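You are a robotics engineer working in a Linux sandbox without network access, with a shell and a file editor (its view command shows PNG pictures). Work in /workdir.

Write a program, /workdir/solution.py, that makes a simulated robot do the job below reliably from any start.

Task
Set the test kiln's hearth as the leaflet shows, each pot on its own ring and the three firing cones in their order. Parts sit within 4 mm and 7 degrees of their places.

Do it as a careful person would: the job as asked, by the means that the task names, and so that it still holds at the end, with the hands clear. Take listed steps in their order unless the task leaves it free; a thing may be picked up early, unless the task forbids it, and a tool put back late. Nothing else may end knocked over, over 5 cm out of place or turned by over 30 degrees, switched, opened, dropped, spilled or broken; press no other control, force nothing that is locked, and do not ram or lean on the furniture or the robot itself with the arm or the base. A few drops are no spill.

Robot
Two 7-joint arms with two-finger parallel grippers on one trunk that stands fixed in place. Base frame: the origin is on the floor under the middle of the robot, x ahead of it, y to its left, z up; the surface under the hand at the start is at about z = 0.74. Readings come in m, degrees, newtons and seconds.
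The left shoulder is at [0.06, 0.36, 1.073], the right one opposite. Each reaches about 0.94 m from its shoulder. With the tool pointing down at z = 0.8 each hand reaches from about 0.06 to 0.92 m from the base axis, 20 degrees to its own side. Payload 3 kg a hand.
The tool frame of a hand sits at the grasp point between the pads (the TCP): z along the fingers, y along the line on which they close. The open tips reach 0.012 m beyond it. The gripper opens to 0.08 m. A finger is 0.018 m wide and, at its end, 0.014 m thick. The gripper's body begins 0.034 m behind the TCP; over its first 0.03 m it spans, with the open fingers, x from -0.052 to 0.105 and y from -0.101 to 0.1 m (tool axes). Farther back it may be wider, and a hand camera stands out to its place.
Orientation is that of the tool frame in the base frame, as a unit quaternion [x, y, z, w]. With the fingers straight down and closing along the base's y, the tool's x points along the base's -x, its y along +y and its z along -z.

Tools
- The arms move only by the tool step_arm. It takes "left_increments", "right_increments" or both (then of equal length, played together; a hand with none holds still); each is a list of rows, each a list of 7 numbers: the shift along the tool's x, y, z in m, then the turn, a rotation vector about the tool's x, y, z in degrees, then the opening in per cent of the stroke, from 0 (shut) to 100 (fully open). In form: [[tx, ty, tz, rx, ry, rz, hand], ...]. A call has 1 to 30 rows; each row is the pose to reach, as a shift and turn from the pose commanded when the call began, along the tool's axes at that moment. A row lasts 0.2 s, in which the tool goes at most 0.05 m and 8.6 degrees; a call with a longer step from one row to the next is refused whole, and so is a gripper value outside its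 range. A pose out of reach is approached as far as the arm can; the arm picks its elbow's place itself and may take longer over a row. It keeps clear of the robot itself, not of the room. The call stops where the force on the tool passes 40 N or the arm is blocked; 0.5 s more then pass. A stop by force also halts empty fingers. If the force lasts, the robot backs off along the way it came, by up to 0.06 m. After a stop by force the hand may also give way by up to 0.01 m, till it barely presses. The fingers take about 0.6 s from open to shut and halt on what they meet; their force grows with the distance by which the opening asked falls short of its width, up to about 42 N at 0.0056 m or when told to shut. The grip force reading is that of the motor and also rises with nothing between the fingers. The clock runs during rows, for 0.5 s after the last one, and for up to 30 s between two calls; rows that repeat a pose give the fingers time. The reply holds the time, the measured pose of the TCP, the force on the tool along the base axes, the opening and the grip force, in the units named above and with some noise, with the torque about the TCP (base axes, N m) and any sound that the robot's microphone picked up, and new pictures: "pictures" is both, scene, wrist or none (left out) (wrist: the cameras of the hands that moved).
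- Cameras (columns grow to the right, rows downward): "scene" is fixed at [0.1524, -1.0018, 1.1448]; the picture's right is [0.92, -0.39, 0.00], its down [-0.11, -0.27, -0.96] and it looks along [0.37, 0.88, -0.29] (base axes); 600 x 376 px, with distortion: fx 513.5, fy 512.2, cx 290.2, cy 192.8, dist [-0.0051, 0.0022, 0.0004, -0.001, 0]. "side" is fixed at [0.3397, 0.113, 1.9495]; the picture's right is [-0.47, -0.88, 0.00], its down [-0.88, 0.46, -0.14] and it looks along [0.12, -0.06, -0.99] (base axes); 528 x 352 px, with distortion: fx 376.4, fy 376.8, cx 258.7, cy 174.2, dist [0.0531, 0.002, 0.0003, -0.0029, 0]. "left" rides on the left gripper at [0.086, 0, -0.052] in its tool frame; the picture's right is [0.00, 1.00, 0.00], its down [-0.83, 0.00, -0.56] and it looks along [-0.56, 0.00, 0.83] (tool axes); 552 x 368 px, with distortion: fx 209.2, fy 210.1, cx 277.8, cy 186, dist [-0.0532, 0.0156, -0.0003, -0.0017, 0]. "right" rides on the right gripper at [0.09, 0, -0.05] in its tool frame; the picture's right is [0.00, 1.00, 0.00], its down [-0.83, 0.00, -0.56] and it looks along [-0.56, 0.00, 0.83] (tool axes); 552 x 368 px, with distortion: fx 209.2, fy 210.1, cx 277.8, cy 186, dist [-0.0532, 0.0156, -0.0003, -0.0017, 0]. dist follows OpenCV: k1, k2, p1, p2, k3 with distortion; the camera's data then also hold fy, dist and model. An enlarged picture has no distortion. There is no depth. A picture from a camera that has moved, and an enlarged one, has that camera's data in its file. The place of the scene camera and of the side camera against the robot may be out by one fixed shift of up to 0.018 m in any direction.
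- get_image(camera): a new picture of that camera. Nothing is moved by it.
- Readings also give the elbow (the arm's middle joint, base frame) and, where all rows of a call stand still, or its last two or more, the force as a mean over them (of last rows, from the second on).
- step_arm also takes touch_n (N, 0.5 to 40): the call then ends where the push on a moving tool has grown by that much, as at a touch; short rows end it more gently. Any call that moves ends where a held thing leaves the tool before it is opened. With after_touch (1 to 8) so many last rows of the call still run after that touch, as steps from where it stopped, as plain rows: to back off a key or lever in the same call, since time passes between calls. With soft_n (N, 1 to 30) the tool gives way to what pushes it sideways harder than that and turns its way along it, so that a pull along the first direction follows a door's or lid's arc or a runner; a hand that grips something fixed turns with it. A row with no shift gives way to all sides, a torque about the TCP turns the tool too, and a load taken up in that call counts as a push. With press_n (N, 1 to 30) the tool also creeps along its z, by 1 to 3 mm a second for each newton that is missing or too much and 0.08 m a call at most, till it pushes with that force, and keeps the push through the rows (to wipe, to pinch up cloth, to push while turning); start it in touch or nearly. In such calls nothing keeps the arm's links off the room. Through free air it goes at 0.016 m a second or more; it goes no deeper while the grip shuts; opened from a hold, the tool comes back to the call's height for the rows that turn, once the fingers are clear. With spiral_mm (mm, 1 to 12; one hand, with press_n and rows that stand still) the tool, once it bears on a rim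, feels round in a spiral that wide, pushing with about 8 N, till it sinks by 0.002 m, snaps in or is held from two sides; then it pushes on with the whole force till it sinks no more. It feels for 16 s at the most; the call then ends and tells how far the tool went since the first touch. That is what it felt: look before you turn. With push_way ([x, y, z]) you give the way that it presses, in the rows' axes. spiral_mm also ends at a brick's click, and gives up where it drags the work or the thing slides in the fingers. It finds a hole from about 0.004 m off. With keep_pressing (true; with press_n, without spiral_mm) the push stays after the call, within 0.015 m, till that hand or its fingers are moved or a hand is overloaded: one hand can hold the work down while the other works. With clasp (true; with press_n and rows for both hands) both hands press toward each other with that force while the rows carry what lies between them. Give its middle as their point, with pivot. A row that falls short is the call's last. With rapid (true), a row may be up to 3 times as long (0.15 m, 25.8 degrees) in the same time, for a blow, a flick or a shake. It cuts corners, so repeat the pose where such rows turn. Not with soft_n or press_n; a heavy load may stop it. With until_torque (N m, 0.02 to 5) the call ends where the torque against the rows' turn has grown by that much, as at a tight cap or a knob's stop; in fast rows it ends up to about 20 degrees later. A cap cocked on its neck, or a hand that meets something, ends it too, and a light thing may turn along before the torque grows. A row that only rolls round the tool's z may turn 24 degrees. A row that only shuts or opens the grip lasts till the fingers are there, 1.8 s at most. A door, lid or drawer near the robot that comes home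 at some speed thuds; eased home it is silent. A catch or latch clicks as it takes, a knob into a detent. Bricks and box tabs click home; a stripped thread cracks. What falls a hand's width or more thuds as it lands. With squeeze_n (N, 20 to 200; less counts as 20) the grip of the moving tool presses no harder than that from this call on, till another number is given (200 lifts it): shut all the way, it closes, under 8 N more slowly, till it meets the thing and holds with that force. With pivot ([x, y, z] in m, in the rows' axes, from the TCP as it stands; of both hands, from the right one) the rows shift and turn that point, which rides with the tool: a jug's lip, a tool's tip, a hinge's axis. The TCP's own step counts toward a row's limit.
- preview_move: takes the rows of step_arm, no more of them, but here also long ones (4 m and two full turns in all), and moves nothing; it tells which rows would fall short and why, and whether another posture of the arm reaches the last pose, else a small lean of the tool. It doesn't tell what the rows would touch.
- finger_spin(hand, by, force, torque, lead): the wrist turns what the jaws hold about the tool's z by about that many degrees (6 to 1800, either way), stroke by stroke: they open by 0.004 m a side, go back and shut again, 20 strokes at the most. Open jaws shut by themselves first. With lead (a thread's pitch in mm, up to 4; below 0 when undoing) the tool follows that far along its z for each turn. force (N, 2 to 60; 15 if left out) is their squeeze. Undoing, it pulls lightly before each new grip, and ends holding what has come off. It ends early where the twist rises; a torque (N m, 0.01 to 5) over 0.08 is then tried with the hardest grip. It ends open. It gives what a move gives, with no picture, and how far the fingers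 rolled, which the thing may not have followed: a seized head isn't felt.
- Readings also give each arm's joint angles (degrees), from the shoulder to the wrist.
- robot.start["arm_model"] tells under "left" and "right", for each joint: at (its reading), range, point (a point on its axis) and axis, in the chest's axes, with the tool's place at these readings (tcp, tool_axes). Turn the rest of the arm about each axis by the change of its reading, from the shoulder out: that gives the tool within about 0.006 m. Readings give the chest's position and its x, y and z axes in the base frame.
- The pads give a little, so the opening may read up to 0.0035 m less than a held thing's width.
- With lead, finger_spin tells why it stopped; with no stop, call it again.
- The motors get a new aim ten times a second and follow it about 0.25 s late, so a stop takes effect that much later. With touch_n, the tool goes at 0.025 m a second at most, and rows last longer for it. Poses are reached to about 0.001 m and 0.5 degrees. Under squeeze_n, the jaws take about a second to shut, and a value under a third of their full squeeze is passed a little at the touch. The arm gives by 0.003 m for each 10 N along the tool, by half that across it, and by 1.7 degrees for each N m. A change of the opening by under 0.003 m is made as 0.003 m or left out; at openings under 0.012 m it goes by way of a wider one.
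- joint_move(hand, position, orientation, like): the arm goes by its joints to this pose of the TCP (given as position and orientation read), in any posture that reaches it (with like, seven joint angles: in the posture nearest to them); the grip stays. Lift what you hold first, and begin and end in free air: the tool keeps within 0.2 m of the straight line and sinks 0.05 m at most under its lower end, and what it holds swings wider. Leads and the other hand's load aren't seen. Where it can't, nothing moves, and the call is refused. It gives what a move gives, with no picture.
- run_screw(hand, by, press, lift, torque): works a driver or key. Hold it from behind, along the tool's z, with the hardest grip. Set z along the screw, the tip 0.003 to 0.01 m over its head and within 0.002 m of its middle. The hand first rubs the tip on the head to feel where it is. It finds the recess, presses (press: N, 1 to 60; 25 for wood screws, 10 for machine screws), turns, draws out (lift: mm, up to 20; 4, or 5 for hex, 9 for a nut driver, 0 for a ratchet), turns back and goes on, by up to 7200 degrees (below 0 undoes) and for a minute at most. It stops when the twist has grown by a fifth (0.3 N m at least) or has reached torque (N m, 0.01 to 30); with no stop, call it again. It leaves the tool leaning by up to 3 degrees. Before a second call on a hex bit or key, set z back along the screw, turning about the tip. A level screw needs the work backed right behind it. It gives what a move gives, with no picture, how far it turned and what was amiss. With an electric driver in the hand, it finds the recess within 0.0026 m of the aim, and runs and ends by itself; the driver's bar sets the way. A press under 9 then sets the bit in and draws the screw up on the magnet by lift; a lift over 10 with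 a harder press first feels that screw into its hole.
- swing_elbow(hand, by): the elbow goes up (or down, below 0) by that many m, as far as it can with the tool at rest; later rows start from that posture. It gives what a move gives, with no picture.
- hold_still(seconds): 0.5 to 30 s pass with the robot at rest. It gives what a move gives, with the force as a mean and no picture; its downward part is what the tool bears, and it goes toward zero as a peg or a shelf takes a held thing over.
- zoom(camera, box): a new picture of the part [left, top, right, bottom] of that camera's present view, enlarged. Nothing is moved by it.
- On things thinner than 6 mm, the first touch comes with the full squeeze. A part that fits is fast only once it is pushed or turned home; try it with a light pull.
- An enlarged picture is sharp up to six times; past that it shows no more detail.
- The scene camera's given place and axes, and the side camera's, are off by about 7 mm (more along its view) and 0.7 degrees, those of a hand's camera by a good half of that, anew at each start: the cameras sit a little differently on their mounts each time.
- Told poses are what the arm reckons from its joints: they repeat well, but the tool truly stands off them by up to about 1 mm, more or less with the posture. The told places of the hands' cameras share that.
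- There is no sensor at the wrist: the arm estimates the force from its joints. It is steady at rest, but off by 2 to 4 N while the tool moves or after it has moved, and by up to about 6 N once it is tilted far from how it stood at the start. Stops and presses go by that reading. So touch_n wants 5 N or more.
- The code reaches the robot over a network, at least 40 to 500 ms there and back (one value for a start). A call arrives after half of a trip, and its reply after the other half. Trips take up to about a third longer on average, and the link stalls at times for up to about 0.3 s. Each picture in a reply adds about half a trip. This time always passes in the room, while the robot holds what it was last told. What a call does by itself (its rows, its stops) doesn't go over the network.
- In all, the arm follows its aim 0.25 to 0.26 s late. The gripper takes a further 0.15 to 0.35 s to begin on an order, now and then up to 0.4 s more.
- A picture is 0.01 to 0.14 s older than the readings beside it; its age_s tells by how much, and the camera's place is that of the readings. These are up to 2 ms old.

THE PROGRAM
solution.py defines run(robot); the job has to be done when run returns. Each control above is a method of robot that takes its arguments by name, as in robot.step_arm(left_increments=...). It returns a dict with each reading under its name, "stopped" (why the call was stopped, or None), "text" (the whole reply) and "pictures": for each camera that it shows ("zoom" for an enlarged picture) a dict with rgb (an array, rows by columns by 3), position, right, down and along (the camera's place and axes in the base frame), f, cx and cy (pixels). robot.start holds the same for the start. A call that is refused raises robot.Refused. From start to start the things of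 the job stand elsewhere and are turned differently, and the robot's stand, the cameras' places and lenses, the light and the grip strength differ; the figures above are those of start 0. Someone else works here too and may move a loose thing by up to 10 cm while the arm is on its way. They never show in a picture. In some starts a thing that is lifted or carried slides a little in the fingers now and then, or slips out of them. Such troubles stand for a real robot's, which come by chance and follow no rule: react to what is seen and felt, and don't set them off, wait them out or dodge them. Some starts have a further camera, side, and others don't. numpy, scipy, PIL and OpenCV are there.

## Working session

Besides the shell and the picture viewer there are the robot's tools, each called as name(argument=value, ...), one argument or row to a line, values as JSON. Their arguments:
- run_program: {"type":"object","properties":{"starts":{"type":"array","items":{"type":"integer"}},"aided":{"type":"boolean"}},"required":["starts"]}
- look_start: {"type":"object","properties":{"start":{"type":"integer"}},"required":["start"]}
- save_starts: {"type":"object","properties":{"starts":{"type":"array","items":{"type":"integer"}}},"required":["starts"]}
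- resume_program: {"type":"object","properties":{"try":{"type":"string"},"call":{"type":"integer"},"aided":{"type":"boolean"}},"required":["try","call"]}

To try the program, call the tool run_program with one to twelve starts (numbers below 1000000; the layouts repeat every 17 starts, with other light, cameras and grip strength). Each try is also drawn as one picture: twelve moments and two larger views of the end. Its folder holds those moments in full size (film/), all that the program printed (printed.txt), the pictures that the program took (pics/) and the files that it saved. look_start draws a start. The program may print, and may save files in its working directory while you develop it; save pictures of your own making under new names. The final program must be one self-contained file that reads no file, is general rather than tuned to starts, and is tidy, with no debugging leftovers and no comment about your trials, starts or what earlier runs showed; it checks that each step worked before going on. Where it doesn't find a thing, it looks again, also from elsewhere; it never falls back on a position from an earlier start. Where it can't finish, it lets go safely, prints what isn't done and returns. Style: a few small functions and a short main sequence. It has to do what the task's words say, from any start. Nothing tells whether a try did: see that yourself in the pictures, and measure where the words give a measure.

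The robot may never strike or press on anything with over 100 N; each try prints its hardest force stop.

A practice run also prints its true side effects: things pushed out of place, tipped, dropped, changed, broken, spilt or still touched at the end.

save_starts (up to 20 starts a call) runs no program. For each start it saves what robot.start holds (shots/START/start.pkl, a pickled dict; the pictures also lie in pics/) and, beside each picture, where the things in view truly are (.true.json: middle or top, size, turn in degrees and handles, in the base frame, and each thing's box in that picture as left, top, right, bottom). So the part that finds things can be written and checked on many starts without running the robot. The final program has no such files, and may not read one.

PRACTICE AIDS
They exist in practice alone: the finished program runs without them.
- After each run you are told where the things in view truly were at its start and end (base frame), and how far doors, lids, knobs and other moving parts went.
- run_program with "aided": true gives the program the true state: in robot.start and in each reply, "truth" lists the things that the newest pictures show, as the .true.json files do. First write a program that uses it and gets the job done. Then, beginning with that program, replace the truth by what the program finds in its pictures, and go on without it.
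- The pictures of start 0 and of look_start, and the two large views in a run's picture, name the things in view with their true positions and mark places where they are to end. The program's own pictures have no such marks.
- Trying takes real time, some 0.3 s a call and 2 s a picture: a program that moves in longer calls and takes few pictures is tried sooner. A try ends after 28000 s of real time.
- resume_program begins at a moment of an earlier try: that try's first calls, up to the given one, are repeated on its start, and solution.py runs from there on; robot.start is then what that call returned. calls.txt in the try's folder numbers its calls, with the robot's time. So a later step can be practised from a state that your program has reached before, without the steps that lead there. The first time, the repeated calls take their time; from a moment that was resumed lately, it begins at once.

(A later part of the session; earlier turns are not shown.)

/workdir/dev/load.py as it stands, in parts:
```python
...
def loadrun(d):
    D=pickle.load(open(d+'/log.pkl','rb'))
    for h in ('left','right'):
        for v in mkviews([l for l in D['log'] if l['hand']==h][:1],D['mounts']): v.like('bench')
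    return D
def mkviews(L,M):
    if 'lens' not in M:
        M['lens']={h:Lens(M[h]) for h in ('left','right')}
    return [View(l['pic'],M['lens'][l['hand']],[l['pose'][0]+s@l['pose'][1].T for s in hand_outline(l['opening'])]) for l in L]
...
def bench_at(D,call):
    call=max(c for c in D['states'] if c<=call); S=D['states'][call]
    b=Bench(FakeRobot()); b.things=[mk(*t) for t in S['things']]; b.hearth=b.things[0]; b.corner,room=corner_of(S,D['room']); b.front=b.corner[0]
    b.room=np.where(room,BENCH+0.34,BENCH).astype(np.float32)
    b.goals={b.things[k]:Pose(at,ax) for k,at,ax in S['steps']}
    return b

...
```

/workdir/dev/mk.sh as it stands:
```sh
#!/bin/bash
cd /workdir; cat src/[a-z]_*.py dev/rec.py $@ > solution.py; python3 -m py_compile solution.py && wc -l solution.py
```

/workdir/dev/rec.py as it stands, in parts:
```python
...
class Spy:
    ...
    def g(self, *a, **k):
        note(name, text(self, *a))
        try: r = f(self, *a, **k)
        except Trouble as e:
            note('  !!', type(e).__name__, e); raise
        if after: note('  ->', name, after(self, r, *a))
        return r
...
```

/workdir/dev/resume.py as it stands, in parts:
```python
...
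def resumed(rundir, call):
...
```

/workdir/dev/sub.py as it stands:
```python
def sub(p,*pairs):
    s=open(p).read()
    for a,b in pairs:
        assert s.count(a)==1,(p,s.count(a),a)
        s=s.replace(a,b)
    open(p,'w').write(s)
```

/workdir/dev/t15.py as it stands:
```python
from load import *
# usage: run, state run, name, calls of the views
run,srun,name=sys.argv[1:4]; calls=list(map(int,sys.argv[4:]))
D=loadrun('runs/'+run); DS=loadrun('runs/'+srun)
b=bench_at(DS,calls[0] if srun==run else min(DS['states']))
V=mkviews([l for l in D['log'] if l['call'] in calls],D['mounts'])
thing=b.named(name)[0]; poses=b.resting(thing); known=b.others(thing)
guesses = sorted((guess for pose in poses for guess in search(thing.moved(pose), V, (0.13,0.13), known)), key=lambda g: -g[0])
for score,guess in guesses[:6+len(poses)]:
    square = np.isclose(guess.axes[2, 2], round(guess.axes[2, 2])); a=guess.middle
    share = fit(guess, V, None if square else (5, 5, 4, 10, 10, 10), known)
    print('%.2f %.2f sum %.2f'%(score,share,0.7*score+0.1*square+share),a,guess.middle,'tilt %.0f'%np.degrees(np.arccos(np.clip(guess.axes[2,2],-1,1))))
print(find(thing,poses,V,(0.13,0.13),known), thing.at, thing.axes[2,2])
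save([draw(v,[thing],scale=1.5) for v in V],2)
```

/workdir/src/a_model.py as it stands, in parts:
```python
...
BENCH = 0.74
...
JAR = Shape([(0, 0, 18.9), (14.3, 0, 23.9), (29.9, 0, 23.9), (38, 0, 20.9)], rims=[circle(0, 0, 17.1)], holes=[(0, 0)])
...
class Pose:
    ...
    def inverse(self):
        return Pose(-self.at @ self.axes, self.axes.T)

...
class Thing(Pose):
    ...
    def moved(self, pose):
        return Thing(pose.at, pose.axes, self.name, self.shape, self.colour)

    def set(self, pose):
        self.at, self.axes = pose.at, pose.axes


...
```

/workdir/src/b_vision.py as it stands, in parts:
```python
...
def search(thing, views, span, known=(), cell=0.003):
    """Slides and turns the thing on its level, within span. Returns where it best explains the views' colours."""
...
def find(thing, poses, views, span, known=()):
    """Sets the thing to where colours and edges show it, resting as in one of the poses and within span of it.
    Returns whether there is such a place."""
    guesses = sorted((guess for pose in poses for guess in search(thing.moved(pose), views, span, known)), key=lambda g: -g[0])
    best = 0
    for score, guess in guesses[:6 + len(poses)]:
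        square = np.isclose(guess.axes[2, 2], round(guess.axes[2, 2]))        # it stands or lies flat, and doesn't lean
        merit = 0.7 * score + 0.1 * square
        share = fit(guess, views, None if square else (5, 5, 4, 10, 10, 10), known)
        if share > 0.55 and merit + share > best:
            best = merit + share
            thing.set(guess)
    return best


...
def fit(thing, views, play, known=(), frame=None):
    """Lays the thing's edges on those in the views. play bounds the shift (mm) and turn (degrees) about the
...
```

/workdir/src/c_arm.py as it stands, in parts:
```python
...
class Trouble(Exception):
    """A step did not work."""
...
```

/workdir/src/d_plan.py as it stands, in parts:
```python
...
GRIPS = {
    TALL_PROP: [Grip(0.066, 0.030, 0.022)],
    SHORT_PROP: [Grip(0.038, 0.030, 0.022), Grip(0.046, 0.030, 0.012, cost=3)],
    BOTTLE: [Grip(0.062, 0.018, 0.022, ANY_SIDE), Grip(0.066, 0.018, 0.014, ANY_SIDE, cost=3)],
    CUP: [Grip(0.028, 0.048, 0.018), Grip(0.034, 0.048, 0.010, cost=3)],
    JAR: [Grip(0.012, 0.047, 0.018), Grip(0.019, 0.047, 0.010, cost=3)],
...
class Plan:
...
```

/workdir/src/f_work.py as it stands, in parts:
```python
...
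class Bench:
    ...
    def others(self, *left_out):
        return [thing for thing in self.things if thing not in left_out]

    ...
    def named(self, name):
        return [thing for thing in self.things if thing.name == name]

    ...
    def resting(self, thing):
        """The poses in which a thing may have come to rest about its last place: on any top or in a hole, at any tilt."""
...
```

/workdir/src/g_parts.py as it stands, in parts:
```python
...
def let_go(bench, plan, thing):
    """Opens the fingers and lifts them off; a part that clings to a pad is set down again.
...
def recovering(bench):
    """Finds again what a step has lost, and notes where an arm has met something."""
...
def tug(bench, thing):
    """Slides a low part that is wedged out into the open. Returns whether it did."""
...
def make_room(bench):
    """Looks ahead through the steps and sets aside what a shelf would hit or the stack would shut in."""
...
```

View /tmp/m.png

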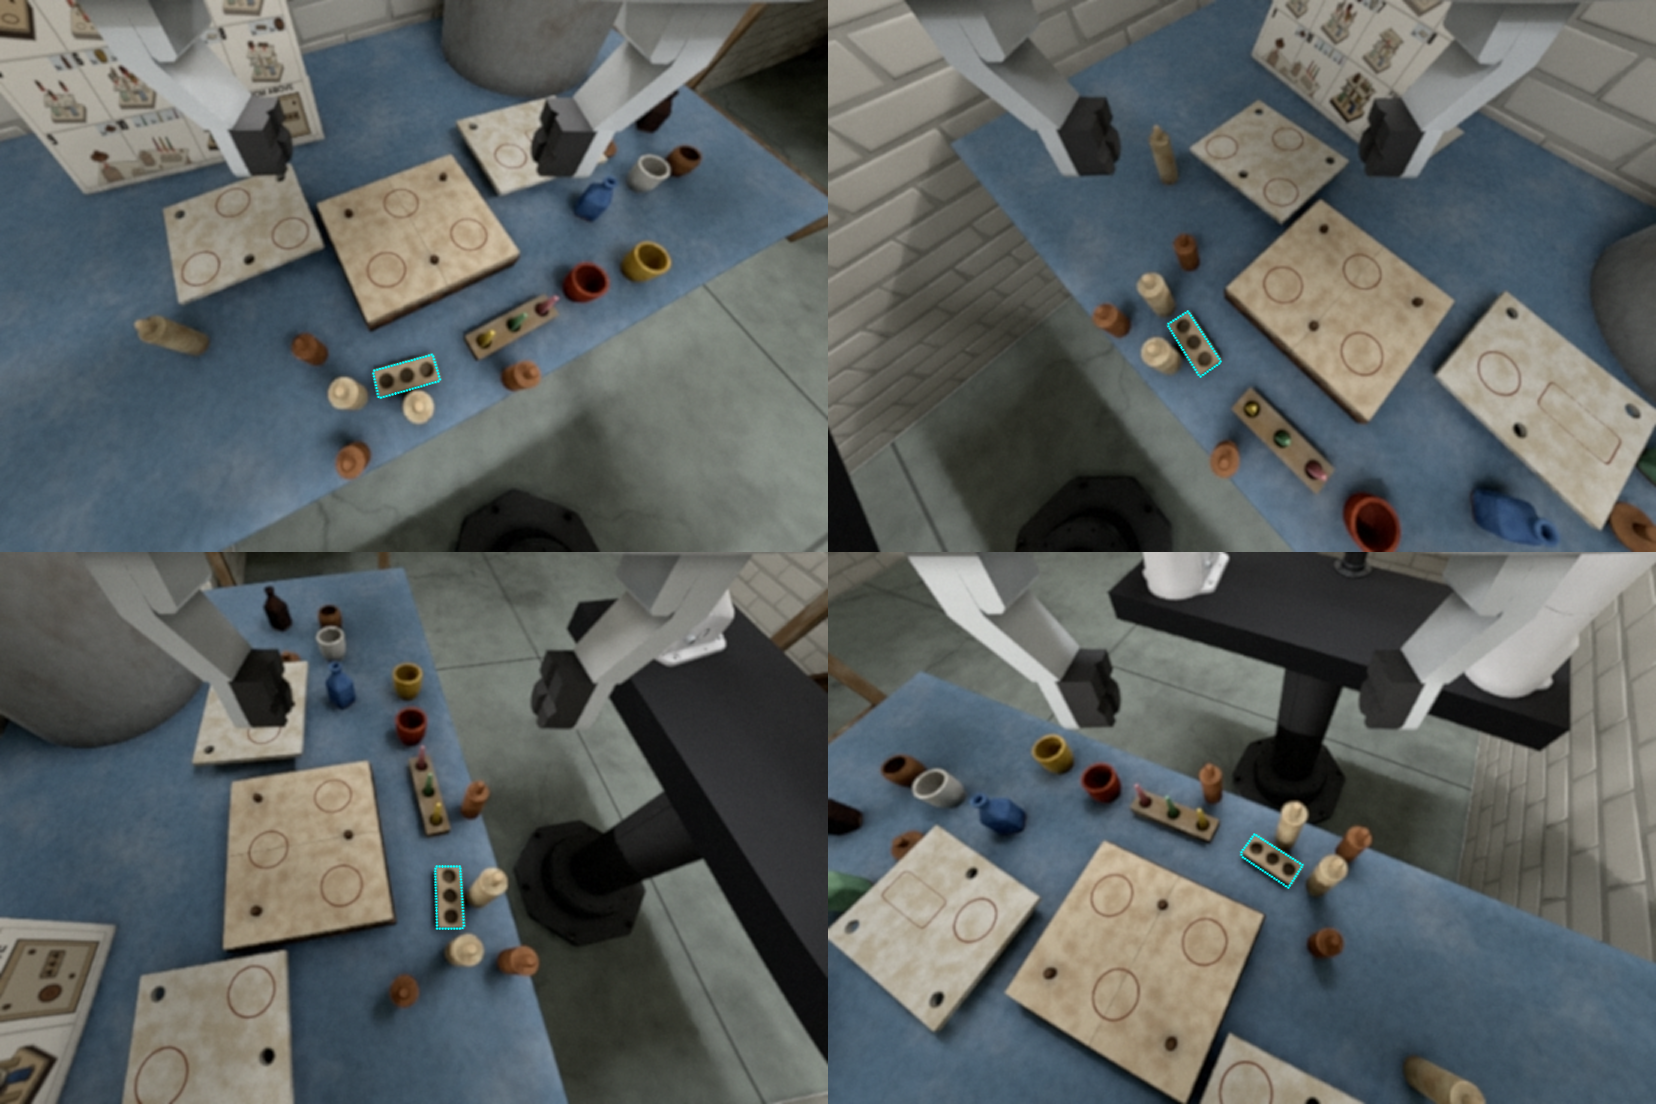

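```bash
cd /workdir; python3 - <<'EOF'
import sys; sys.path.insert(0,'dev')
from sub import sub
sub('src/b_vision.py',
('''    Returns whether there is such a place."""
    guesses = sorted((guess for pose in poses for guess in search(thing.moved(pose), views, span, known)), key=lambda g: -g[0])
    best = 0
    for score, guess in guesses[:6 + len(poses)]:
        square = np.isclose(guess.axes[2, 2], round(guess.axes[2, 2]))        # it stands or lies flat, and doesn't lean
        merit = 0.7 * score + 0.1 * square
        share = fit(guess, views, None if square else (5, 5, 4, 10, 10, 10), known)
        if share > 0.55 and merit + share > best:
            best = merit + share
            thing.set(guess)
    return best
''','''    Rims that are seen count for more than an outline alone. Returns whether there is such a place."""
    guesses = [(0.7 * score + 0.25 * (pose.upright and bool(thing.shape.rims)), guess)
               for pose in poses for score, guess in search(thing.moved(pose), views, span, known)]
    best = 0
    for merit, guess in sorted(guesses, key=lambda guess: -guess[0])[:6 + len(poses)]:
        square = np.isclose(guess.axes[2, 2], round(guess.axes[2, 2]))        # it stands or lies flat, and doesn't lean
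        share = fit(guess, views, None if square else (5, 5, 4, 10, 10, 10), known)
        if share > 0.55 and merit + 0.1 * square + share > best:
            best = merit + 0.1 * square + share
            thing.set(guess)
    return best
'''))
EOF
cat > dev/t16.py <<'EOF'
"""Re-runs every look_for of the given runs offline and compares with the truth."""
from load import *
import re
for d in sorted(sum((glob.glob('/workdir/runs/'+p+'*') for p in sys.argv[1:]),[])):
    try: D=loadrun(d); T=open(d+'/trace.txt').read().splitlines()
    except Exception as e: continue
    if not D.get('states'): continue
    op=None
    for line in T:
        m=re.match(r'(\d+) look_for (.*)',line)
        if m: op=int(m[1]),m[2].strip()
        m=re.match(r'(\d+) +-> look_for (.*) middle \[(.*?)\] tilt (\d+)(.*)',line)
        if m and op:
            try: b=bench_at(D,op[0])
            except Exception as e: print('no state',e); continue
            was=np.array(m[3].split(),float); L=[l for l in D['log'] if op[0]<l['call']<=int(m[1])][:4]
            V=mkviews(L,D['mounts'])
            thing=min(b.named(op[1]),key=lambda t:min(np.linalg.norm(t.at-was),np.linalg.norm(b.goals[t].at-was) if t in b.goals else 9))
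            if op[1].endswith('prop'): continue
            thing.set(Pose(np.r_[was[:2]+(0.02,0.02),0.74]))
            r=find(thing,b.resting(thing),V,(0.13,0.13),b.others(thing))
            print(d[-12:],op,'was tilt',m[4],m[5][-9:],'now %.2f'%r,np.round(1000*(thing.middle-was)),'tilt %.0f'%np.degrees(np.arccos(np.clip(thing.axes[2,2],-1,1))),flush=True)
EOF
OMP_NUM_THREADS=1 python3 dev/t15.py 028_start108 024_start108 "cone holder" 11 13 16 18 | tail -1; ls runs | tr '\n' ' '; (OMP_NUM_THREADS=1 timeout 550 python3 dev/t16.py 024 > /tmp/a.txt 2>&1 &) ; OMP_NUM_THREADS=1 timeout 550 python3 dev/t16.py 021 022 023 2>&1 | tail -50; cat /tmp/a.txt
```

```text
1.4791146270516846 [0.6078 0.0986 0.74  ] 0.9999999999999999
002_start0 003_start0 004_start0 005_start0 006_start0 007_start0 007_start1 007_start2 007_start3 007_start4 007_start5 007_start6 007_start7 007_start8 008_start10 008_start11 008_start12 008_start13 008_start14 008_start15 008_start16 008_start9 009_start0 010_start0 011_start0 013_start0 013_start6 014_start0 015_start0 016_start0 017_start1 017_start2 017_start3 017_start4 017_start5 017_start6 017_start7 017_start8 018_start10 018_start11 018_start12 018_start13 018_start14 018_start15 018_start16 018_start9 019_start12 020_start12 021_start12 021_start15 021_start4 021_start9 022_start102 022_start103 022_start104 022_start105 022_start106 022_start107 022_start108 022_start109 022_start110 022_start111 022_start112 022_start113 023_start10 023_start13 023_start15 023_start2 023_start4 023_start7 024_start106 024_start108 024_start113 024_start200 024_start201 024_start202 024_start203 024_start204 024_start205 024_start206 024_start207 024_start208 025_start205 026_start108 027_start108 028_start108 Traceback (most recent call last):
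  File "/workdir/dev/t16.py", line 16, in <module>
    was=np.array(m[3].split(),float); L=[l for l in D['log'] if op[0]<l['call']<=int(m[1])][:4]
ValueError: could not convert string to float: '0.779]'
```

```bash
cd /workdir; grep -h -e "-> look_for" runs/02[1-3]*/trace.txt | head -5; sleep 200; cat /tmp/a.txt
```

```text
218   -> look_for short prop middle [0.499 0.191 0.779] upright True axis [0. 0. 1.] err [0.1, 0.4, 0.3] tilt 0
219   -> look_for short prop middle [0.799 0.04  0.779] upright True axis [0. 0. 1.] err [0.1, -0.8, 0.3] tilt 0
301   -> look_for red cup middle [ 0.381 -0.429  0.763] upright True axis [0. 0. 1.] err [0.3, -0.2, 0.0] tilt 0
335   -> look_for yellow cup middle [ 0.544 -0.236  0.763] upright True axis [0. 0. 1.] err [-1.2, -0.6, 0.0] tilt 0
395   -> look_for lid middle [ 0.669 -0.444  0.753] upright True axis [0. 0. 1.] err [-0.6, -0.7, 0.0] tilt 0
024_start108 (51, 'lid') was tilt 0 0] tilt 0 now 1.36 [-0. -0.  0.] tilt 0
024_start113 (310, 'white cup') was tilt 74 ] tilt 76 now 1.13 [ 0. -0.  0.] tilt 74
024_start113 (340, 'white cup') was tilt 0 0] tilt 0 now 1.65 [-0.  0.  0.] tilt 0
024_start200 (146, 'green bottle') was tilt 90 ] tilt 90 now 1.41 [ 0. -0. -0.] tilt 90
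024_start200 (173, 'green bottle') was tilt 90 ] tilt 90 now 1.50 [-0. -0. -0.] tilt 90
024_start200 (206, 'green bottle') was tilt 90 ] tilt 90 now 1.48 [-0.  0. -0.] tilt 90
024_start202 (290, 'yellow cup') was tilt 0 0] tilt 0 now 1.71 [ 0. -0.  0.] tilt 0
024_start203 (257, 'red cup') was tilt 0 0] tilt 0 now 1.73 [0. 0. 0.] tilt 0
024_start204 (293, 'yellow cup') was tilt 0 3] tilt 0 now 1.64 [ 0.  0. -1.] tilt 0
024_start204 (385, 'jar') was tilt 0 0] tilt 0 now 1.61 [-0. -0.  0.] tilt 0
024_start204 (401, 'jar') was tilt 0 0] tilt 0 now 1.61 [-0. -0.  0.] tilt 0
024_start204 (418, 'jar') was tilt 0 0] tilt 0 now 1.61 [-0. -0.  0.] tilt 0
024_start205 (82, 'jar') was tilt 86 ] tilt 86 now 1.25 [-0. -0. -0.] tilt 86
024_start207 (279, 'red cup') was tilt 0 0] tilt 0 now 1.65 [1. 0. 0.] tilt 0
```

```bash
cd /workdir; python3 - <<'EOF'
import sys; sys.path.insert(0,'dev')
from sub import sub
sub('src/b_vision.py',
('''    Rims that are seen count for more than an outline alone. Returns''','''    A block whose holes are seen counts for more than its outline alone. Returns'''),
("0.25 * (pose.upright and bool(thing.shape.rims))","0.25 * (pose.upright and thing.shape.flat)"))
EOF
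cat > /tmp/x.py <<'EOF'
resumed('024_start108', 46)
def set_level(bench, parts):
    thing, = bench.named('cone holder')
    globals()['wedged'] = lambda b, t: True
    for _ in range(4):
        with recovering(bench):
            print('before', thing.at, thing.yaw); tug(bench, thing); print('after', thing.at, thing.yaw)
    raise Trouble('end of the test')
EOF
sh dev/mk.sh dev/resume.py /tmp/x.py
```

```text
1670 solution.py
```

resume_program(
  try="024_start108",
  call=46,
  aided=true,
)

```text
start 108: the program ran to its end; ended at 135 s after 21 calls; force stops 0; side effects: none; picture: runs/029_start108/film.png
truly, at the start (base frame, m): tall kiln prop middle [0.614, 0.165, 0.793], turned -26.0 degrees; tall kiln prop middle [0.569, 0.102, 0.793], turned 98.0 degrees; tall kiln prop middle [0.767, 0.336, 0.793], turned -85.0 degrees; green bud bottle middle [0.893, -0.408, 0.778], turned -15.0 degrees; black bud bottle middle [0.823, -0.521, 0.778], turned -131.0 degrees; blue bud bottle middle [0.714, -0.28, 0.778], turned 125.0 degrees; three-ring kiln shelf middle [0.895, 0.228, 0.779], turned -90.0 degrees; short kiln prop middle [0.552, 0.188, 0.779], turned 45.0 degrees; short kiln prop middle [0.685, 0.192, 0.779], turned -8.0 degrees; short kiln prop middle [0.546, -0.024, 0.779], turned 55.0 degrees; white sake cup middle [0.72, -0.402, 0.763], turned -97.0 degrees; red sake cup middle [0.609, -0.175, 0.763], turned -95.0 degrees; yellow sake cup middle [0.596, -0.277, 0.763], turned -64.0 degrees; top kiln shelf middle [0.856, -0.251, 0.779], turned -95.0 degrees; brown salt jar middle [0.719, -0.492, 0.759], turned -156.0 degrees; salt jar lid middle [0.809, -0.399, 0.753], turned -171.0 degrees
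truly, at the end (base frame, m): tall kiln prop middle [0.614, 0.165, 0.793], turned -26.0 degrees; tall kiln prop middle [0.569, 0.102, 0.793], turned 98.0 degrees; tall kiln prop middle [0.767, 0.336, 0.793], turned -85.0 degrees; green bud bottle middle [0.893, -0.408, 0.778], turned -15.0 degrees; black bud bottle middle [0.823, -0.521, 0.778], turned -131.0 degrees; blue bud bottle middle [0.714, -0.28, 0.778], turned 125.0 degrees; three-ring kiln shelf middle [0.895, 0.228, 0.779], turned -90.0 degrees; short kiln prop middle [0.552, 0.188, 0.779], turned 45.0 degrees; short kiln prop middle [0.685, 0.192, 0.779], turned -8.0 degrees; short kiln prop middle [0.546, -0.024, 0.779], turned 55.0 degrees; white sake cup middle [0.72, -0.402, 0.763], turned -97.0 degrees; red sake cup middle [0.609, -0.175, 0.763], turned -95.0 degrees; yellow sake cup middle [0.596, -0.277, 0.763], turned -64.0 degrees; top kiln shelf middle [0.856, -0.251, 0.779], turned -95.0 degrees; brown salt jar middle [0.719, -0.492, 0.759], turned -156.0 degrees; salt jar lid middle [0.809, -0.399, 0.753], turned -171.0 degrees
before [0.65582766 0.07012349 0.74001265] -10.711497152589628
the cone holder is not where it was
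before [0.60789508 0.09857054 0.74      ] -10.42861215986294
after [0.60789508 0.09857054 0.74      ] -10.42861215986294
before [0.60789508 0.09857054 0.74      ] -10.42861215986294
after [0.60789508 0.09857054 0.74      ] -10.42861215986294
before [0.60789508 0.09857054 0.74      ] -10.42861215986294
after [0.60789508 0.09857054 0.74      ] -10.42861215986294
Stopped because end of the test. Not set: tall prop, tall prop, tall prop, black bottle, green bottle, blue bottle, three-ring shelf, short prop, short prop, short prop, red cup, white cup, yellow cup, top shelf, cone holder, jar, lid, pink cone, yellow cone, green cone
```

```bash
cd /workdir; cat runs/029*/trace.txt; cat runs/029*/joints.txt | cut -c1-150
```

```text
2 tug cone holder [0.656 0.07  0.749]
7   fit cone holder  share 0.07 moved [2.2, -1.5, 0.0] tilt 0.0 dyaw -0.7 z 0.7400 
7   !! Lost the cone holder is not where it was
7 look_for cone holder
18   -> look_for cone holder middle [0.608 0.099 0.749] tilt 0
21 tug cone holder [0.608 0.099 0.749]
21   -> tug False
21 tug cone holder [0.608 0.099 0.749]
21   -> tug False
21 tug cone holder [0.608 0.099 0.749]
21   -> tug False
21 end elbow y 0.35 hearth [0.78500074 0.00104955 0.74001265] cpu 11 real 31
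4 right [0.6566, 0.0695, 0.9012] [22, 46, 19, 78, -16, 59, -61] [0.3102, -0.2308, 1.239] [1.8, 0.8, 1.4] 0.0
6 right [0.6549, 0.07, 0.8203] [23, 52, 18, 78, -18, 52, -60] [0.326, -0.2209, 1.203] [-0.3, -0.9, 0.0] 0.0
8 right [0.6548, 0.0695, 0.8324] [23, 51, 18, 79, -18, 52, -60] [0.3229, -0.2229, 1.209] [-0.6, -0.3, -0.3] 0.0
9 right [0.4504, -0.4201, 1.0817] [-8, -27, 0, 144, 0, 63, -8] [-0.0111, -0.3501, 1.392] [0.4, 2.1, 0.0] 0.0
10 left [0.6357, 0.0806, 1.0974] [11, 23, 18, 82, -7, 86, 4] [0.248, 0.296, 1.3319] [0.5, -0.5, 0.1] 0.0801
12 left [0.6409, 0.0545, 1.0981] [16, 21, 12, 86, 6, 77, 69] [0.237, 0.2932, 1.3391] [0.2, 1.0, -1.1] 0.0801
14 left [0.6607, 0.0931, 1.0976] [7, 22, 24, 87, -19, 77, -66] [0.2419, 0.304, 1.3381] [0.6, 0.1, -0.5] 0.0801
15 left [0.661, 0.0929, 1.0965] [7, 22, 24, 86, -19, 78, -67] [0.244, 0.304, 1.3371] [1.0, -0.2, -0.1] 0.0801
17 left [0.6781, 0.0806, 1.0972] [0, 21, 31, 91, -21, 66, -119] [0.2402, 0.317, 1.3421] [-1.1, 0.1, -1.4] 0.0801
19 left [0.4504, 0.4203, 1.0816] [-28, -29, 17, 144, 9, 64, -16] [-0.0009, 0.3, 1.388] [0.9, 0.1, -0.9] 0.0801
20 left [0.4511, 0.4209, 1.0806] [-28, -28, 17, 144, 9, 63, -16] [0.0002, 0.301, 1.389] [0.3, -0.3, -0.3] 0.0801
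```

```bash
cd /workdir; head -2 runs/024_start106/trace.txt; python3 -c "
import pickle; D=pickle.load(open('runs/024_start106/log.pkl','rb')); print(sorted(D['states'])[:5]); print([(t[0],t[1]) for t in D['states'][min(D['states'])]['things'] if 'holder' in t[0]])"; sed -i "s/024_start108', 46/024_start106', 46/" /tmp/x.py; sed -i 's/range(4)/range(3)/' /tmp/x.py; sh dev/mk.sh dev/resume.py /tmp/x.py; sed -n 44,48p runs/024_start106/calls.txt
```

```text
47 bring tall prop [0.755 0.065 0.74 ] -> [60.0, -78.0, 40.0]
48 take left cost 1.2 tips 66 pick [  0.  -0. -75.] place -75.0
[47, 63, 80, 98, 115]
[('cone holder', array([0.43422334, 0.08047354, 0.74001439]))]
1670 solution.py
44 71.6 s zoom
45 77.0 s step_arm
46 78.6 s step_arm
47 80.5 s joint_move
48 110.6 s preview_move
```

```bash
cd /workdir; sed -i "s/024_start106', 46/024_start106', 47/" /tmp/x.py; sh dev/mk.sh dev/resume.py /tmp/x.py
```

```text
1670 solution.py
```

resume_program(
  try="024_start106",
  call=47,
  aided=false,
)

```text
start 106: the program ran to its end; ended at 231 s after 68 calls; force stops 0; side effects: none; picture: runs/030_start106/film.png
truly, at the start (base frame, m): tall kiln prop middle [0.755, 0.066, 0.793], turned -152.0 degrees; tall kiln prop middle [0.451, 0.187, 0.793], turned 166.0 degrees; tall kiln prop middle [0.498, 0.11, 0.793], turned 68.0 degrees; green bud bottle middle [0.623, -0.499, 0.778], turned 94.0 degrees; black bud bottle middle [0.538, -0.452, 0.778], turned -69.0 degrees; blue bud bottle middle [0.457, -0.442, 0.778], turned 171.0 degrees; three-ring kiln shelf middle [0.651, 0.301, 0.779], turned -95.0 degrees; short kiln prop middle [0.416, 0.323, 0.779], turned -119.0 degrees; short kiln prop middle [0.556, 0.134, 0.779], turned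 176.0 degrees; short kiln prop middle [0.525, 0.338, 0.779], turned 70.0 degrees; white sake cup middle [0.486, -0.339, 0.763], turned -87.0 degrees; red sake cup middle [0.521, -0.196, 0.763], turned -69.0 degrees; yellow sake cup middle [0.398, -0.306, 0.763], turned -154.0 degrees; top kiln shelf middle [0.652, -0.249, 0.779], turned -92.0 degrees; brown salt jar middle [0.74, -0.516, 0.759], turned -118.0 degrees; salt jar lid middle [0.431, -0.228, 0.753], turned 99.0 degrees
truly, at the end (base frame, m): tall kiln prop middle [0.755, 0.066, 0.793], turned -152.0 degrees; tall kiln prop middle [0.451, 0.187, 0.793], turned 166.0 degrees; tall kiln prop middle [0.498, 0.11, 0.793], turned 68.0 degrees; green bud bottle middle [0.623, -0.499, 0.778], turned 94.0 degrees; black bud bottle middle [0.538, -0.452, 0.778], turned -69.0 degrees; blue bud bottle middle [0.457, -0.442, 0.778], turned 171.0 degrees; three-ring kiln shelf middle [0.651, 0.301, 0.779], turned -95.0 degrees; short kiln prop middle [0.416, 0.323, 0.779], turned -119.0 degrees; short kiln prop middle [0.556, 0.134, 0.779], turned 176.0 degrees; short kiln prop middle [0.525, 0.338, 0.779], turned 70.0 degrees; white sake cup middle [0.486, -0.339, 0.763], turned -87.0 degrees; red sake cup middle [0.521, -0.196, 0.763], turned -69.0 degrees; yellow sake cup middle [0.398, -0.306, 0.763], turned -154.0 degrees; top kiln shelf middle [0.652, -0.249, 0.779], turned -92.0 degrees; brown salt jar middle [0.74, -0.516, 0.759], turned -118.0 degrees; salt jar lid middle [0.431, -0.228, 0.753], turned 99.0 degrees
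before [0.43422334 0.08047354 0.74001439] -22.441143022520325
after [0.41573231 0.08124173 0.74      ] -22.2943068976383
before [0.41573231 0.08124173 0.74      ] -22.2943068976383
after [0.41655282 0.10006971 0.74      ] -22.22916457566584
before [0.41655282 0.10006971 0.74      ] -22.22916457566584
after [0.41782418 0.08013967 0.74      ] -22.403278206500502
Stopped because end of the test. Not set: tall prop, tall prop, tall prop, black bottle, green bottle, blue bottle, three-ring shelf, short prop, short prop, short prop, red cup, white cup, yellow cup, top shelf, cone holder, jar, lid, pink cone, yellow cone, green cone
```

```bash
cd /workdir; cat runs/030*/trace.txt; cat runs/030*/joints.txt | cut -c1-150 | head -24
```

```text
2 tug cone holder [0.434 0.08  0.749]
7   fit cone holder  share 1.00 moved [-0.6, 0.5, 0.0] tilt 0.0 dyaw 0.1 z 0.7400 
8    STOP stopped in row 15 (right hand): the force on the tool changed by as much as was asked; the [0.4314, 0.0807, 0.7728] [-0.5, -0.3, 0.7] 0.0
9    OFF right [5.5, 1.8, -0.2] 0.5 at [0.411 0.08  0.772] stretch 0.456 [32.7, 34.4, 14.7, 123.6, -61.0, 17.9, 86.9]
10    OFF right [-3.7, -1.0, -5.8] 0.5 at [0.416 0.081 0.802] stretch 0.452 [30.5, 30.7, 17.7, 125.8, -56.7, 19.7, 82.9]
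10 look_for cone holder
21   -> look_for cone holder middle [0.416 0.081 0.749] tilt 0
21   -> tug True
24 tug cone holder [0.416 0.081 0.749]
29   fit cone holder  share 0.99 moved [-0.4, -0.1, 0.0] tilt 0.0 dyaw -0.0 z 0.7400 
30    STOP stopped in row 15 (right hand): the force on the tool changed by as much as was asked; the [0.4168, 0.082, 0.7708] [0.4, 0.4, 0.2] 0.0
32 look_for cone holder
43   -> look_for cone holder middle [0.417 0.1   0.749] tilt 0
43   -> tug True
46 tug cone holder [0.417 0.1   0.749]
51   fit cone holder  share 1.00 moved [-0.4, 0.0, 0.0] tilt 0.0 dyaw -0.1 z 0.7400 
52    STOP stopped in row 15 (right hand): the force on the tool changed by as much as was asked; the [0.4143, 0.1002, 0.7728] [-0.4, 0.9, -0.3] 0.0
54    OFF right [0.5, -3.6, -5.6] 0.4 at [0.415 0.083 0.802] stretch 0.452 [25.2, 31.8, 22.8, 125.2, -60.3, 21.9, 84.4]
54 look_for cone holder
65   -> look_for cone holder middle [0.418 0.08  0.749] tilt 0
65   -> tug True
68 end elbow y 0.3501 hearth [ 6.35668071e-01 -5.61874988e-04  7.40014386e-01] cpu 21 real 89
4 right [0.4314, 0.081, 0.9028] [18, 18, 32, 128, -38, 28, 65] [0.2039, -0.2672, 1.351] [-1.5, -0.7, 0.2] 0.0
6 right [0.4322, 0.0802, 0.8197] [26, 29, 21, 125, -53, 22, 77] [0.2451, -0.2359, 1.3119] [-1.5, -0.3, 0.4] 0.0
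8 right [0.4314, 0.0807, 0.7728] [31, 35, 16, 122, -59, 19, 83] [0.2619, -0.2151, 1.2849] [-0.5, -0.3, 0.7] 0.0
9 right [0.4169, 0.0825, 0.7726] [33, 34, 15, 124, -61, 18, 87] [0.2541, -0.2099, 1.2889] [6.5, 0.4, 11.5] 0.0
10 right [0.4132, 0.0815, 0.7968] [30, 31, 18, 126, -57, 20, 83] [0.2449, -0.2219, 1.3039] [-1.7, 1.1, -0.8] 0.0
11 right [0.4134, 0.0811, 0.8441] [26, 24, 23, 129, -49, 23, 76] [0.2231, -0.2429, 1.3298] [0.0, -1.0, -1.6] 0.0
12 right [0.4506, -0.419, 1.0816] [-8, -28, 0, 145, 0, 62, -9] [-0.012, -0.349, 1.391] [1.4, -0.9, -1.9] 0.0
13 left [0.3951, 0.0945, 0.8928] [14, 3, 24, 144, -2, 44, 1] [0.139, 0.3049, 1.385] [-2.5, 0.5, -2.7] 0.0801
15 left [0.3937, 0.0689, 0.8937] [15, 2, 24, 146, 15, 37, 58] [0.136, 0.305, 1.386] [-2.2, 0.7, -2.0] 0.0801
17 left [0.4224, 0.1003, 0.8932] [13, 2, 24, 146, -19, 36, -60] [0.1389, 0.307, 1.385] [-1.2, 0.2, -2.5] 0.0801
18 left [0.4224, 0.1002, 0.8932] [13, 3, 24, 145, -18, 36, -60] [0.1389, 0.307, 1.385] [-0.7, 0.2, -2.6] 0.0801
20 left [0.4354, 0.0844, 0.8935] [11, 3, 25, 148, -21, 24, -114] [0.1429, 0.3079, 1.3851] [-0.4, 1.2, -3.5] 0.0801
22 left [0.4471, 0.3922, 1.0672] [-22, -29, 17, 148, 9, 60, -25] [-0.011, 0.305, 1.387] [-1.9, -1.1, -0.5] 0.0801
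23 left [0.4505, 0.4186, 1.0806] [-26, -29, 16, 145, 8, 63, -16] [-0.003, 0.3031, 1.3879] [-1.5, -0.7, -0.8] 0.0801
26 right [0.4185, 0.0828, 0.9012] [21, 20, 30, 122, -15, 41, 46] [0.209, -0.259, 1.345] [0.4, 0.2, 0.5] 0.0
28 right [0.417, 0.0826, 0.8216] [24, 30, 26, 122, -24, 32, 53] [0.2481, -0.237, 1.31] [0.7, -0.8, -0.5] 0.0
30 right [0.4168, 0.082, 0.7708] [28, 36, 22, 120, -28, 28, 55] [0.267, -0.2179, 1.2819] [0.4, 0.4, 0.2] 0.0
31 right [0.4178, 0.1017, 0.7708] [29, 38, 22, 117, -28, 30, 56] [0.268, -0.209, 1.274] [1.6, -4.4, 6.4] 0.0
32 right [0.4168, 0.1021, 0.7973] [28, 35, 24, 118, -26, 32, 54] [0.259, -0.218, 1.29] [-1.3, 0.6, -1.3] 0.0
33 right [0.4168, 0.1018, 0.8442] [26, 29, 27, 119, -22, 36, 52] [0.2399, -0.2329, 1.314] [-0.1, -0.1, -0.4] 0.0
34 right [0.4511, -0.4188, 1.0809] [-9, -27, 1, 145, 0, 63, -9] [-0.0098, -0.347, 1.392] [0.7, 1.1, -1.0] 0.0
35 left [0.3965, 0.1145, 0.8926] [13, 1, 23, 146, 0, 43, 0] [0.1312, 0.3101, 1.3881] [-1.6, -0.5, -2.6] 0.0801
37 left [0.3958, 0.0877, 0.8938] [14, 0, 23, 148, 16, 36, 58] [0.1289, 0.3101, 1.388] [-2.5, 0.3, -2.0] 0.0801
39 left [0.4232, 0.1209, 0.8934] [13, 1, 22, 148, -17, 36, -62] [0.132, 0.3121, 1.3882] [-1.8, -1.2, 0.6] 0.0801
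```

```bash
cd /workdir; head -30 runs/024_start205/trace.txt | cut -c1-200; cat > /tmp/x.py <<'EOF'
resumed('024_start205', 64)
def set_level(bench, parts):
    make_room(bench); raise Trouble('end of the test')
EOF
sh dev/mk.sh dev/resume.py /tmp/x.py
```

```text
48 free_spots short prop
48   -> free_spots [0.745 0.169 0.74 ] tilt 0
48 bring short prop [0.568 0.184 0.74 ] -> [159.6, 120.0, -0.0]
49 take left cost 3.3 tips 38 pick [  0.  -0. -90.] place -0.0
53   fit short prop  share 1.00 moved [0.3, 0.9, 0.0] tilt 0.0 dyaw 0.0 z 0.7400 ('err', [0.7, -0.2, 0.4], 0, '')
56   shut 0.0298 31.2 [-1.6, -0.8, 0.8]
59   fit short prop held share 1.00 moved [-0.5, -0.4, 0.5] tilt 1.0 dyaw 0.0 z 0.7599 ('err', [0.9, -1.0, 0.2], 1, '')
60   settle 1 [-0.1, -0.5, -0.2]
61    STOP stopped in row 11 (left hand): the force on the tool changed by as much as was asked; the  [0.7455, 0.1679, 0.791] [-0.3, 0.3, 0.6] 0.0298
64   fit short prop  share 1.00 moved [0.4, -0.6, 0.0] tilt 0.0 dyaw 0.0 z 0.7400 ('err', [0.4, -0.5, 0.3], 0, '')
64 free_spots jar
64   -> free_spots [ 0.594 -0.491  0.74 ] tilt 0
64 bring jar [ 0.62  -0.437  0.74 ] -> [8.5, -540.0, -0.0]
67 take right cost 0.0 tips 12 pick [ 0. -0. 45.] place -60.0
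71   fit jar  share 1.00 moved [-0.1, -0.2, 0.0] tilt 0.0 dyaw 0.0 z 0.7400 ('err', [0.6, -1.1, 0.0], 0, '')
74   shut 0.0479 31.3 [-0.2, 0.6, 0.3]
77   fit jar held share 0.90 moved [-0.1, -0.3, -0.4] tilt 0.6 dyaw -0.0 z 0.7585 ('err', [0.6, -0.7, -0.5], 0, '')
78   settle 1 [0.5, -0.4, 0.4]
79    STOP stopped in row 12 (right hand): the force on the tool changed by as much as was asked; the [0.5937, -0.4904, 0.7637] [0.5, -0.9, -0.4] 0.0479
82   fit jar  share 0.06 moved [-1.7, -1.7, 0.0] tilt 0.0 dyaw 0.0 z 0.7400 ('err', [2.2, -7.6, -43.0], 7, '')
82 look_for jar
85    SOUND {'heard': 'thud'}
93   -> look_for jar middle [ 0.468 -0.572  0.761] tilt 86 err [0.6, -0.2, -1.4] tilt 86
95 free_spots jar
95   !! NoWay no way was found to take the jar to its place
95 clear_around jar
95   !! NoWay no way was found to take the jar to its place
95 free_spots lid
95   !! NoWay no way was found to take the lid to its place
95 bring tall prop [0.457 0.107 0.74 ] -> [60.0, -78.0, 40.0]
1665 solution.py
```

resume_program(
  try="024_start205",
  call=64,
  aided=true,
)

```text
start 205: the program ran to its end; ended at 209 s after 23 calls; force stops 0; side effects: none; picture: runs/031_start205/film.png
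truly, at the start (base frame, m): tall kiln prop middle [0.457, 0.108, 0.793], turned -40.0 degrees; tall kiln prop middle [0.38, 0.465, 0.793], turned 152.0 degrees; tall kiln prop middle [0.54, 0.239, 0.793], turned -58.0 degrees; green bud bottle middle [0.5, -0.213, 0.778], turned -69.0 degrees; black bud bottle middle [0.373, -0.152, 0.778], turned 109.0 degrees; blue bud bottle middle [0.75, -0.006, 0.778], turned 158.0 degrees; three-ring kiln shelf middle [0.672, 0.347, 0.779], turned -84.0 degrees; short kiln prop middle [0.455, 0.285, 0.779], turned 7.0 degrees; short kiln prop middle [0.568, 0.185, 0.779], turned -26.0 degrees; short kiln prop middle [0.4, 0.19, 0.779], turned -18.0 degrees; white sake cup middle [0.387, -0.327, 0.763], turned 47.0 degrees; red sake cup middle [0.447, -0.429, 0.763], turned -137.0 degrees; yellow sake cup middle [0.472, -0.133, 0.763], turned 68.0 degrees; top kiln shelf middle [0.632, -0.236, 0.779], turned -91.0 degrees; brown salt jar middle [0.619, -0.436, 0.759], turned -10.0 degrees; salt jar lid middle [0.688, -0.339, 0.753], turned 59.0 degrees
truly, at the end (base frame, m): tall kiln prop middle [0.457, 0.108, 0.793], turned -40.0 degrees; tall kiln prop middle [0.38, 0.465, 0.793], turned 152.0 degrees; tall kiln prop middle [0.54, 0.239, 0.793], turned -58.0 degrees; green bud bottle middle [0.5, -0.213, 0.778], turned -69.0 degrees; black bud bottle middle [0.373, -0.152, 0.778], turned 109.0 degrees; blue bud bottle middle [0.75, -0.006, 0.778], turned 158.0 degrees; three-ring kiln shelf middle [0.672, 0.347, 0.779], turned -84.0 degrees; short kiln prop middle [0.455, 0.285, 0.779], turned 7.0 degrees; short kiln prop middle [0.745, 0.169, 0.779], turned -1.0 degrees; short kiln prop middle [0.4, 0.19, 0.779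], turned -18.0 degrees; white sake cup middle [0.387, -0.327, 0.763], turned 47.0 degrees; red sake cup middle [0.447, -0.429, 0.763], turned -137.0 degrees; yellow sake cup middle [0.472, -0.133, 0.763], turned 68.0 degrees; top kiln shelf middle [0.632, -0.236, 0.779], turned -91.0 degrees; brown salt jar middle [0.554, -0.427, 0.759], turned -4.0 degrees; salt jar lid middle [0.688, -0.339, 0.753], turned 59.0 degrees
Stopped because end of the test. Not set: tall prop, tall prop, tall prop, black bottle, green bottle, blue bottle, three-ring shelf, short prop, short prop, short prop, red cup, white cup, yellow cup, top shelf, cone holder, jar, lid, pink cone, yellow cone, green cone
```

```bash
cd /workdir; cat runs/031*/trace.txt | cut -c1-200
```

```text
2 free_spots jar
2   -> free_spots [ 0.554 -0.427  0.74 ] tilt 0
2 bring jar [ 0.62  -0.437  0.74 ] -> [-31.5, -476.7, -0.0]
5 take right cost 0.0 tips 12 pick [ 0. -0. 45.] place 90.0
9   fit jar  share 1.00 moved [0.2, -0.1, 0.0] tilt 0.0 dyaw 0.0 z 0.7400 ('err', [0.8, -1.0, 0.0], 0, '')
12   shut 0.0479 30.9 [-0.1, 0.7, 0.4]
16   fit jar held share 0.95 moved [-0.2, -0.3, -0.0] tilt 0.7 dyaw -0.0 z 0.7697 ('err', [0.2, -0.8, -0.3], 0, '')
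17   settle 1 [0.4, 0.1, -0.6]
18    STOP stopped in row 7 (right hand): the force on the tool changed by as much as was asked; the  [0.5544, -0.4264, 0.7639] [0.5, 0.2, 0.3] 0.0479
21   fit jar  share 1.00 moved [0.7, 0.2, 0.0] tilt 0.0 dyaw 0.0 z 0.7400 ('err', [0.6, -0.3, 0.0], 0, '')
21 free_spots lid
21   !! NoWay no way was found to take the lid to its place
23 end elbow y 0.371 hearth [0.58538714 0.04916589 0.74001081] cpu 5 real 29
```

```bash
cd /workdir; cat > /tmp/x.py <<'EOF'
resumed('024_start205', 64)
def set_level(bench, parts):
    jar, = bench.named('jar'); arm = bench.arms[1]
    jar.set(Pose(np.r_[arm.pose.at[:2], BENCH]))
    hold = jar.inverse() @ arm.pose
    print(let_go(bench, Plan(0, arm, GRIPS[JAR][0], hold, hold), jar), jar.at)
    raise Trouble('end of the test')
EOF
sh dev/mk.sh dev/resume.py /tmp/x.py
```

```text
1669 solution.py
```

resume_program(
  try="024_start205",
  call=79,
  aided=true,
)

```text
start 205: the program ran to its end; ended at 216 s after 12 calls; force stops 0; side effects: none; picture: runs/032_start205/film.png
truly, at the start (base frame, m): tall kiln prop middle [0.457, 0.108, 0.793], turned -40.0 degrees; tall kiln prop middle [0.38, 0.465, 0.793], turned 152.0 degrees; tall kiln prop middle [0.54, 0.239, 0.793], turned -58.0 degrees; green bud bottle middle [0.5, -0.213, 0.778], turned -69.0 degrees; black bud bottle middle [0.373, -0.152, 0.778], turned 109.0 degrees; blue bud bottle middle [0.75, -0.006, 0.778], turned 158.0 degrees; three-ring kiln shelf middle [0.672, 0.347, 0.779], turned -84.0 degrees; short kiln prop middle [0.455, 0.285, 0.779], turned 7.0 degrees; short kiln prop middle [0.568, 0.185, 0.779], turned -26.0 degrees; short kiln prop middle [0.4, 0.19, 0.779], turned -18.0 degrees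; white sake cup middle [0.387, -0.327, 0.763], turned 47.0 degrees; red sake cup middle [0.447, -0.429, 0.763], turned -137.0 degrees; yellow sake cup middle [0.472, -0.133, 0.763], turned 68.0 degrees; top kiln shelf middle [0.632, -0.236, 0.779], turned -91.0 degrees; brown salt jar middle [0.619, -0.436, 0.759], turned -10.0 degrees; salt jar lid middle [0.688, -0.339, 0.753], turned 59.0 degrees
truly, at the end (base frame, m): tall kiln prop middle [0.457, 0.108, 0.793], turned -40.0 degrees; tall kiln prop middle [0.38, 0.465, 0.793], turned 152.0 degrees; tall kiln prop middle [0.54, 0.239, 0.793], turned -58.0 degrees; green bud bottle middle [0.5, -0.213, 0.778], turned -69.0 degrees; black bud bottle middle [0.373, -0.152, 0.778], turned 109.0 degrees; blue bud bottle middle [0.75, -0.006, 0.778], turned 158.0 degrees; three-ring kiln shelf middle [0.672, 0.347, 0.779], turned -84.0 degrees; short kiln prop middle [0.455, 0.285, 0.779], turned 7.0 degrees; short kiln prop middle [0.745, 0.169, 0.779], turned -1.0 degrees; short kiln prop middle [0.4, 0.19, 0.779], turned -18.0 degrees; white sake cup middle [0.387, -0.327, 0.763], turned 47.0 degrees; red sake cup middle [0.447, -0.429, 0.763], turned -137.0 degrees; yellow sake cup middle [0.472, -0.133, 0.763], turned 68.0 degrees; top kiln shelf middle [0.632, -0.236, 0.779], turned -91.0 degrees; brown salt jar middle [0.593, -0.489, 0.759], turned -18.0 degrees; salt jar lid middle [0.688, -0.339, 0.753], turned 59.0 degrees
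True [ 0.59304247 -0.48888456  0.74      ]
Stopped because end of the test. Not set: tall prop, tall prop, tall prop, black bottle, green bottle, blue bottle, three-ring shelf, short prop, short prop, short prop, red cup, white cup, yellow cup, top shelf, cone holder, jar, lid, pink cone, yellow cone, green cone
```

```bash
cd /workdir; cat runs/032*/trace.txt | cut -c1-200
```

```text
5   fit jar  share 0.02 moved [1.0, 1.0, 0.0] tilt 0.0 dyaw 0.0 z 0.7400 ('err', [5.6, -5.5, -43.0], 7, '')
6   fit jar held share 0.99 moved [-5.6, 7.8, -3.6] tilt 7.5 dyaw 0.2 z 0.7831 ('err', [-0.3, -0.4, -0.0], 8, '')
10   fit jar  share 1.00 moved [-1.6, 2.6, 0.0] tilt 0.0 dyaw 0.0 z 0.7400 ('err', [0.0, 0.1, 0.0], 0, '')
12 end elbow y 0.35 hearth [0.58538714 0.04916589 0.74001081] cpu 1 real 17
```

```bash
cd /workdir; sh dev/mk.sh; rm -rf dev/src_v4; cp -r src dev/src_v4; cat dev/sum.py
```

```text
1633 solution.py
import sys,glob,re
# short digest of traces: only what is unusual
for d in sorted(glob.glob('/workdir/runs/%s_start*'%sys.argv[1]),key=lambda d:int(d.split('start')[1])):
    print('==',d.split('/')[-1],open(d+'/printed.txt').read().strip().replace('\n',' | ')[:600])
    cur=''
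    for l in open(d+'/trace.txt'):
        l=l.strip(); w=l.split()
        if w[1] in('bring',): cur=l[:34]
        show=any(k in l for k in ('!!','OFF','SOUND','free_spot','clear_around','tug','look_for','RIG',' end ')) or ('STOP' in l)
        m=re.search(r'share ([\d.]+) moved \[(.*?)\] tilt ([\d.]+) dyaw ([-\d.]+)',l)
        if m:
            mv=max(abs(float(x)) for x in m.group(2).split(','))
            show=float(m.group(1))<0.78 or mv>3 or (float(m.group(3))>2.5 and 'shelf' not in l) or abs(float(m.group(4)))>4
            e=re.search(r"'err', \[(.*?)\]",l)
            if e and max(abs(float(x)) for x in e.group(1).split(','))>2.2: show=True
        m=re.search(r'cost ([\d.]+)',l)
        if m and float(m.group(1))>8: show=True
        if show: print('  ',re.sub(r'\s+',' ',l).replace('stopped in row','row').replace('the force on the tool changed by as much as was asked; the','touch')[:175])
```

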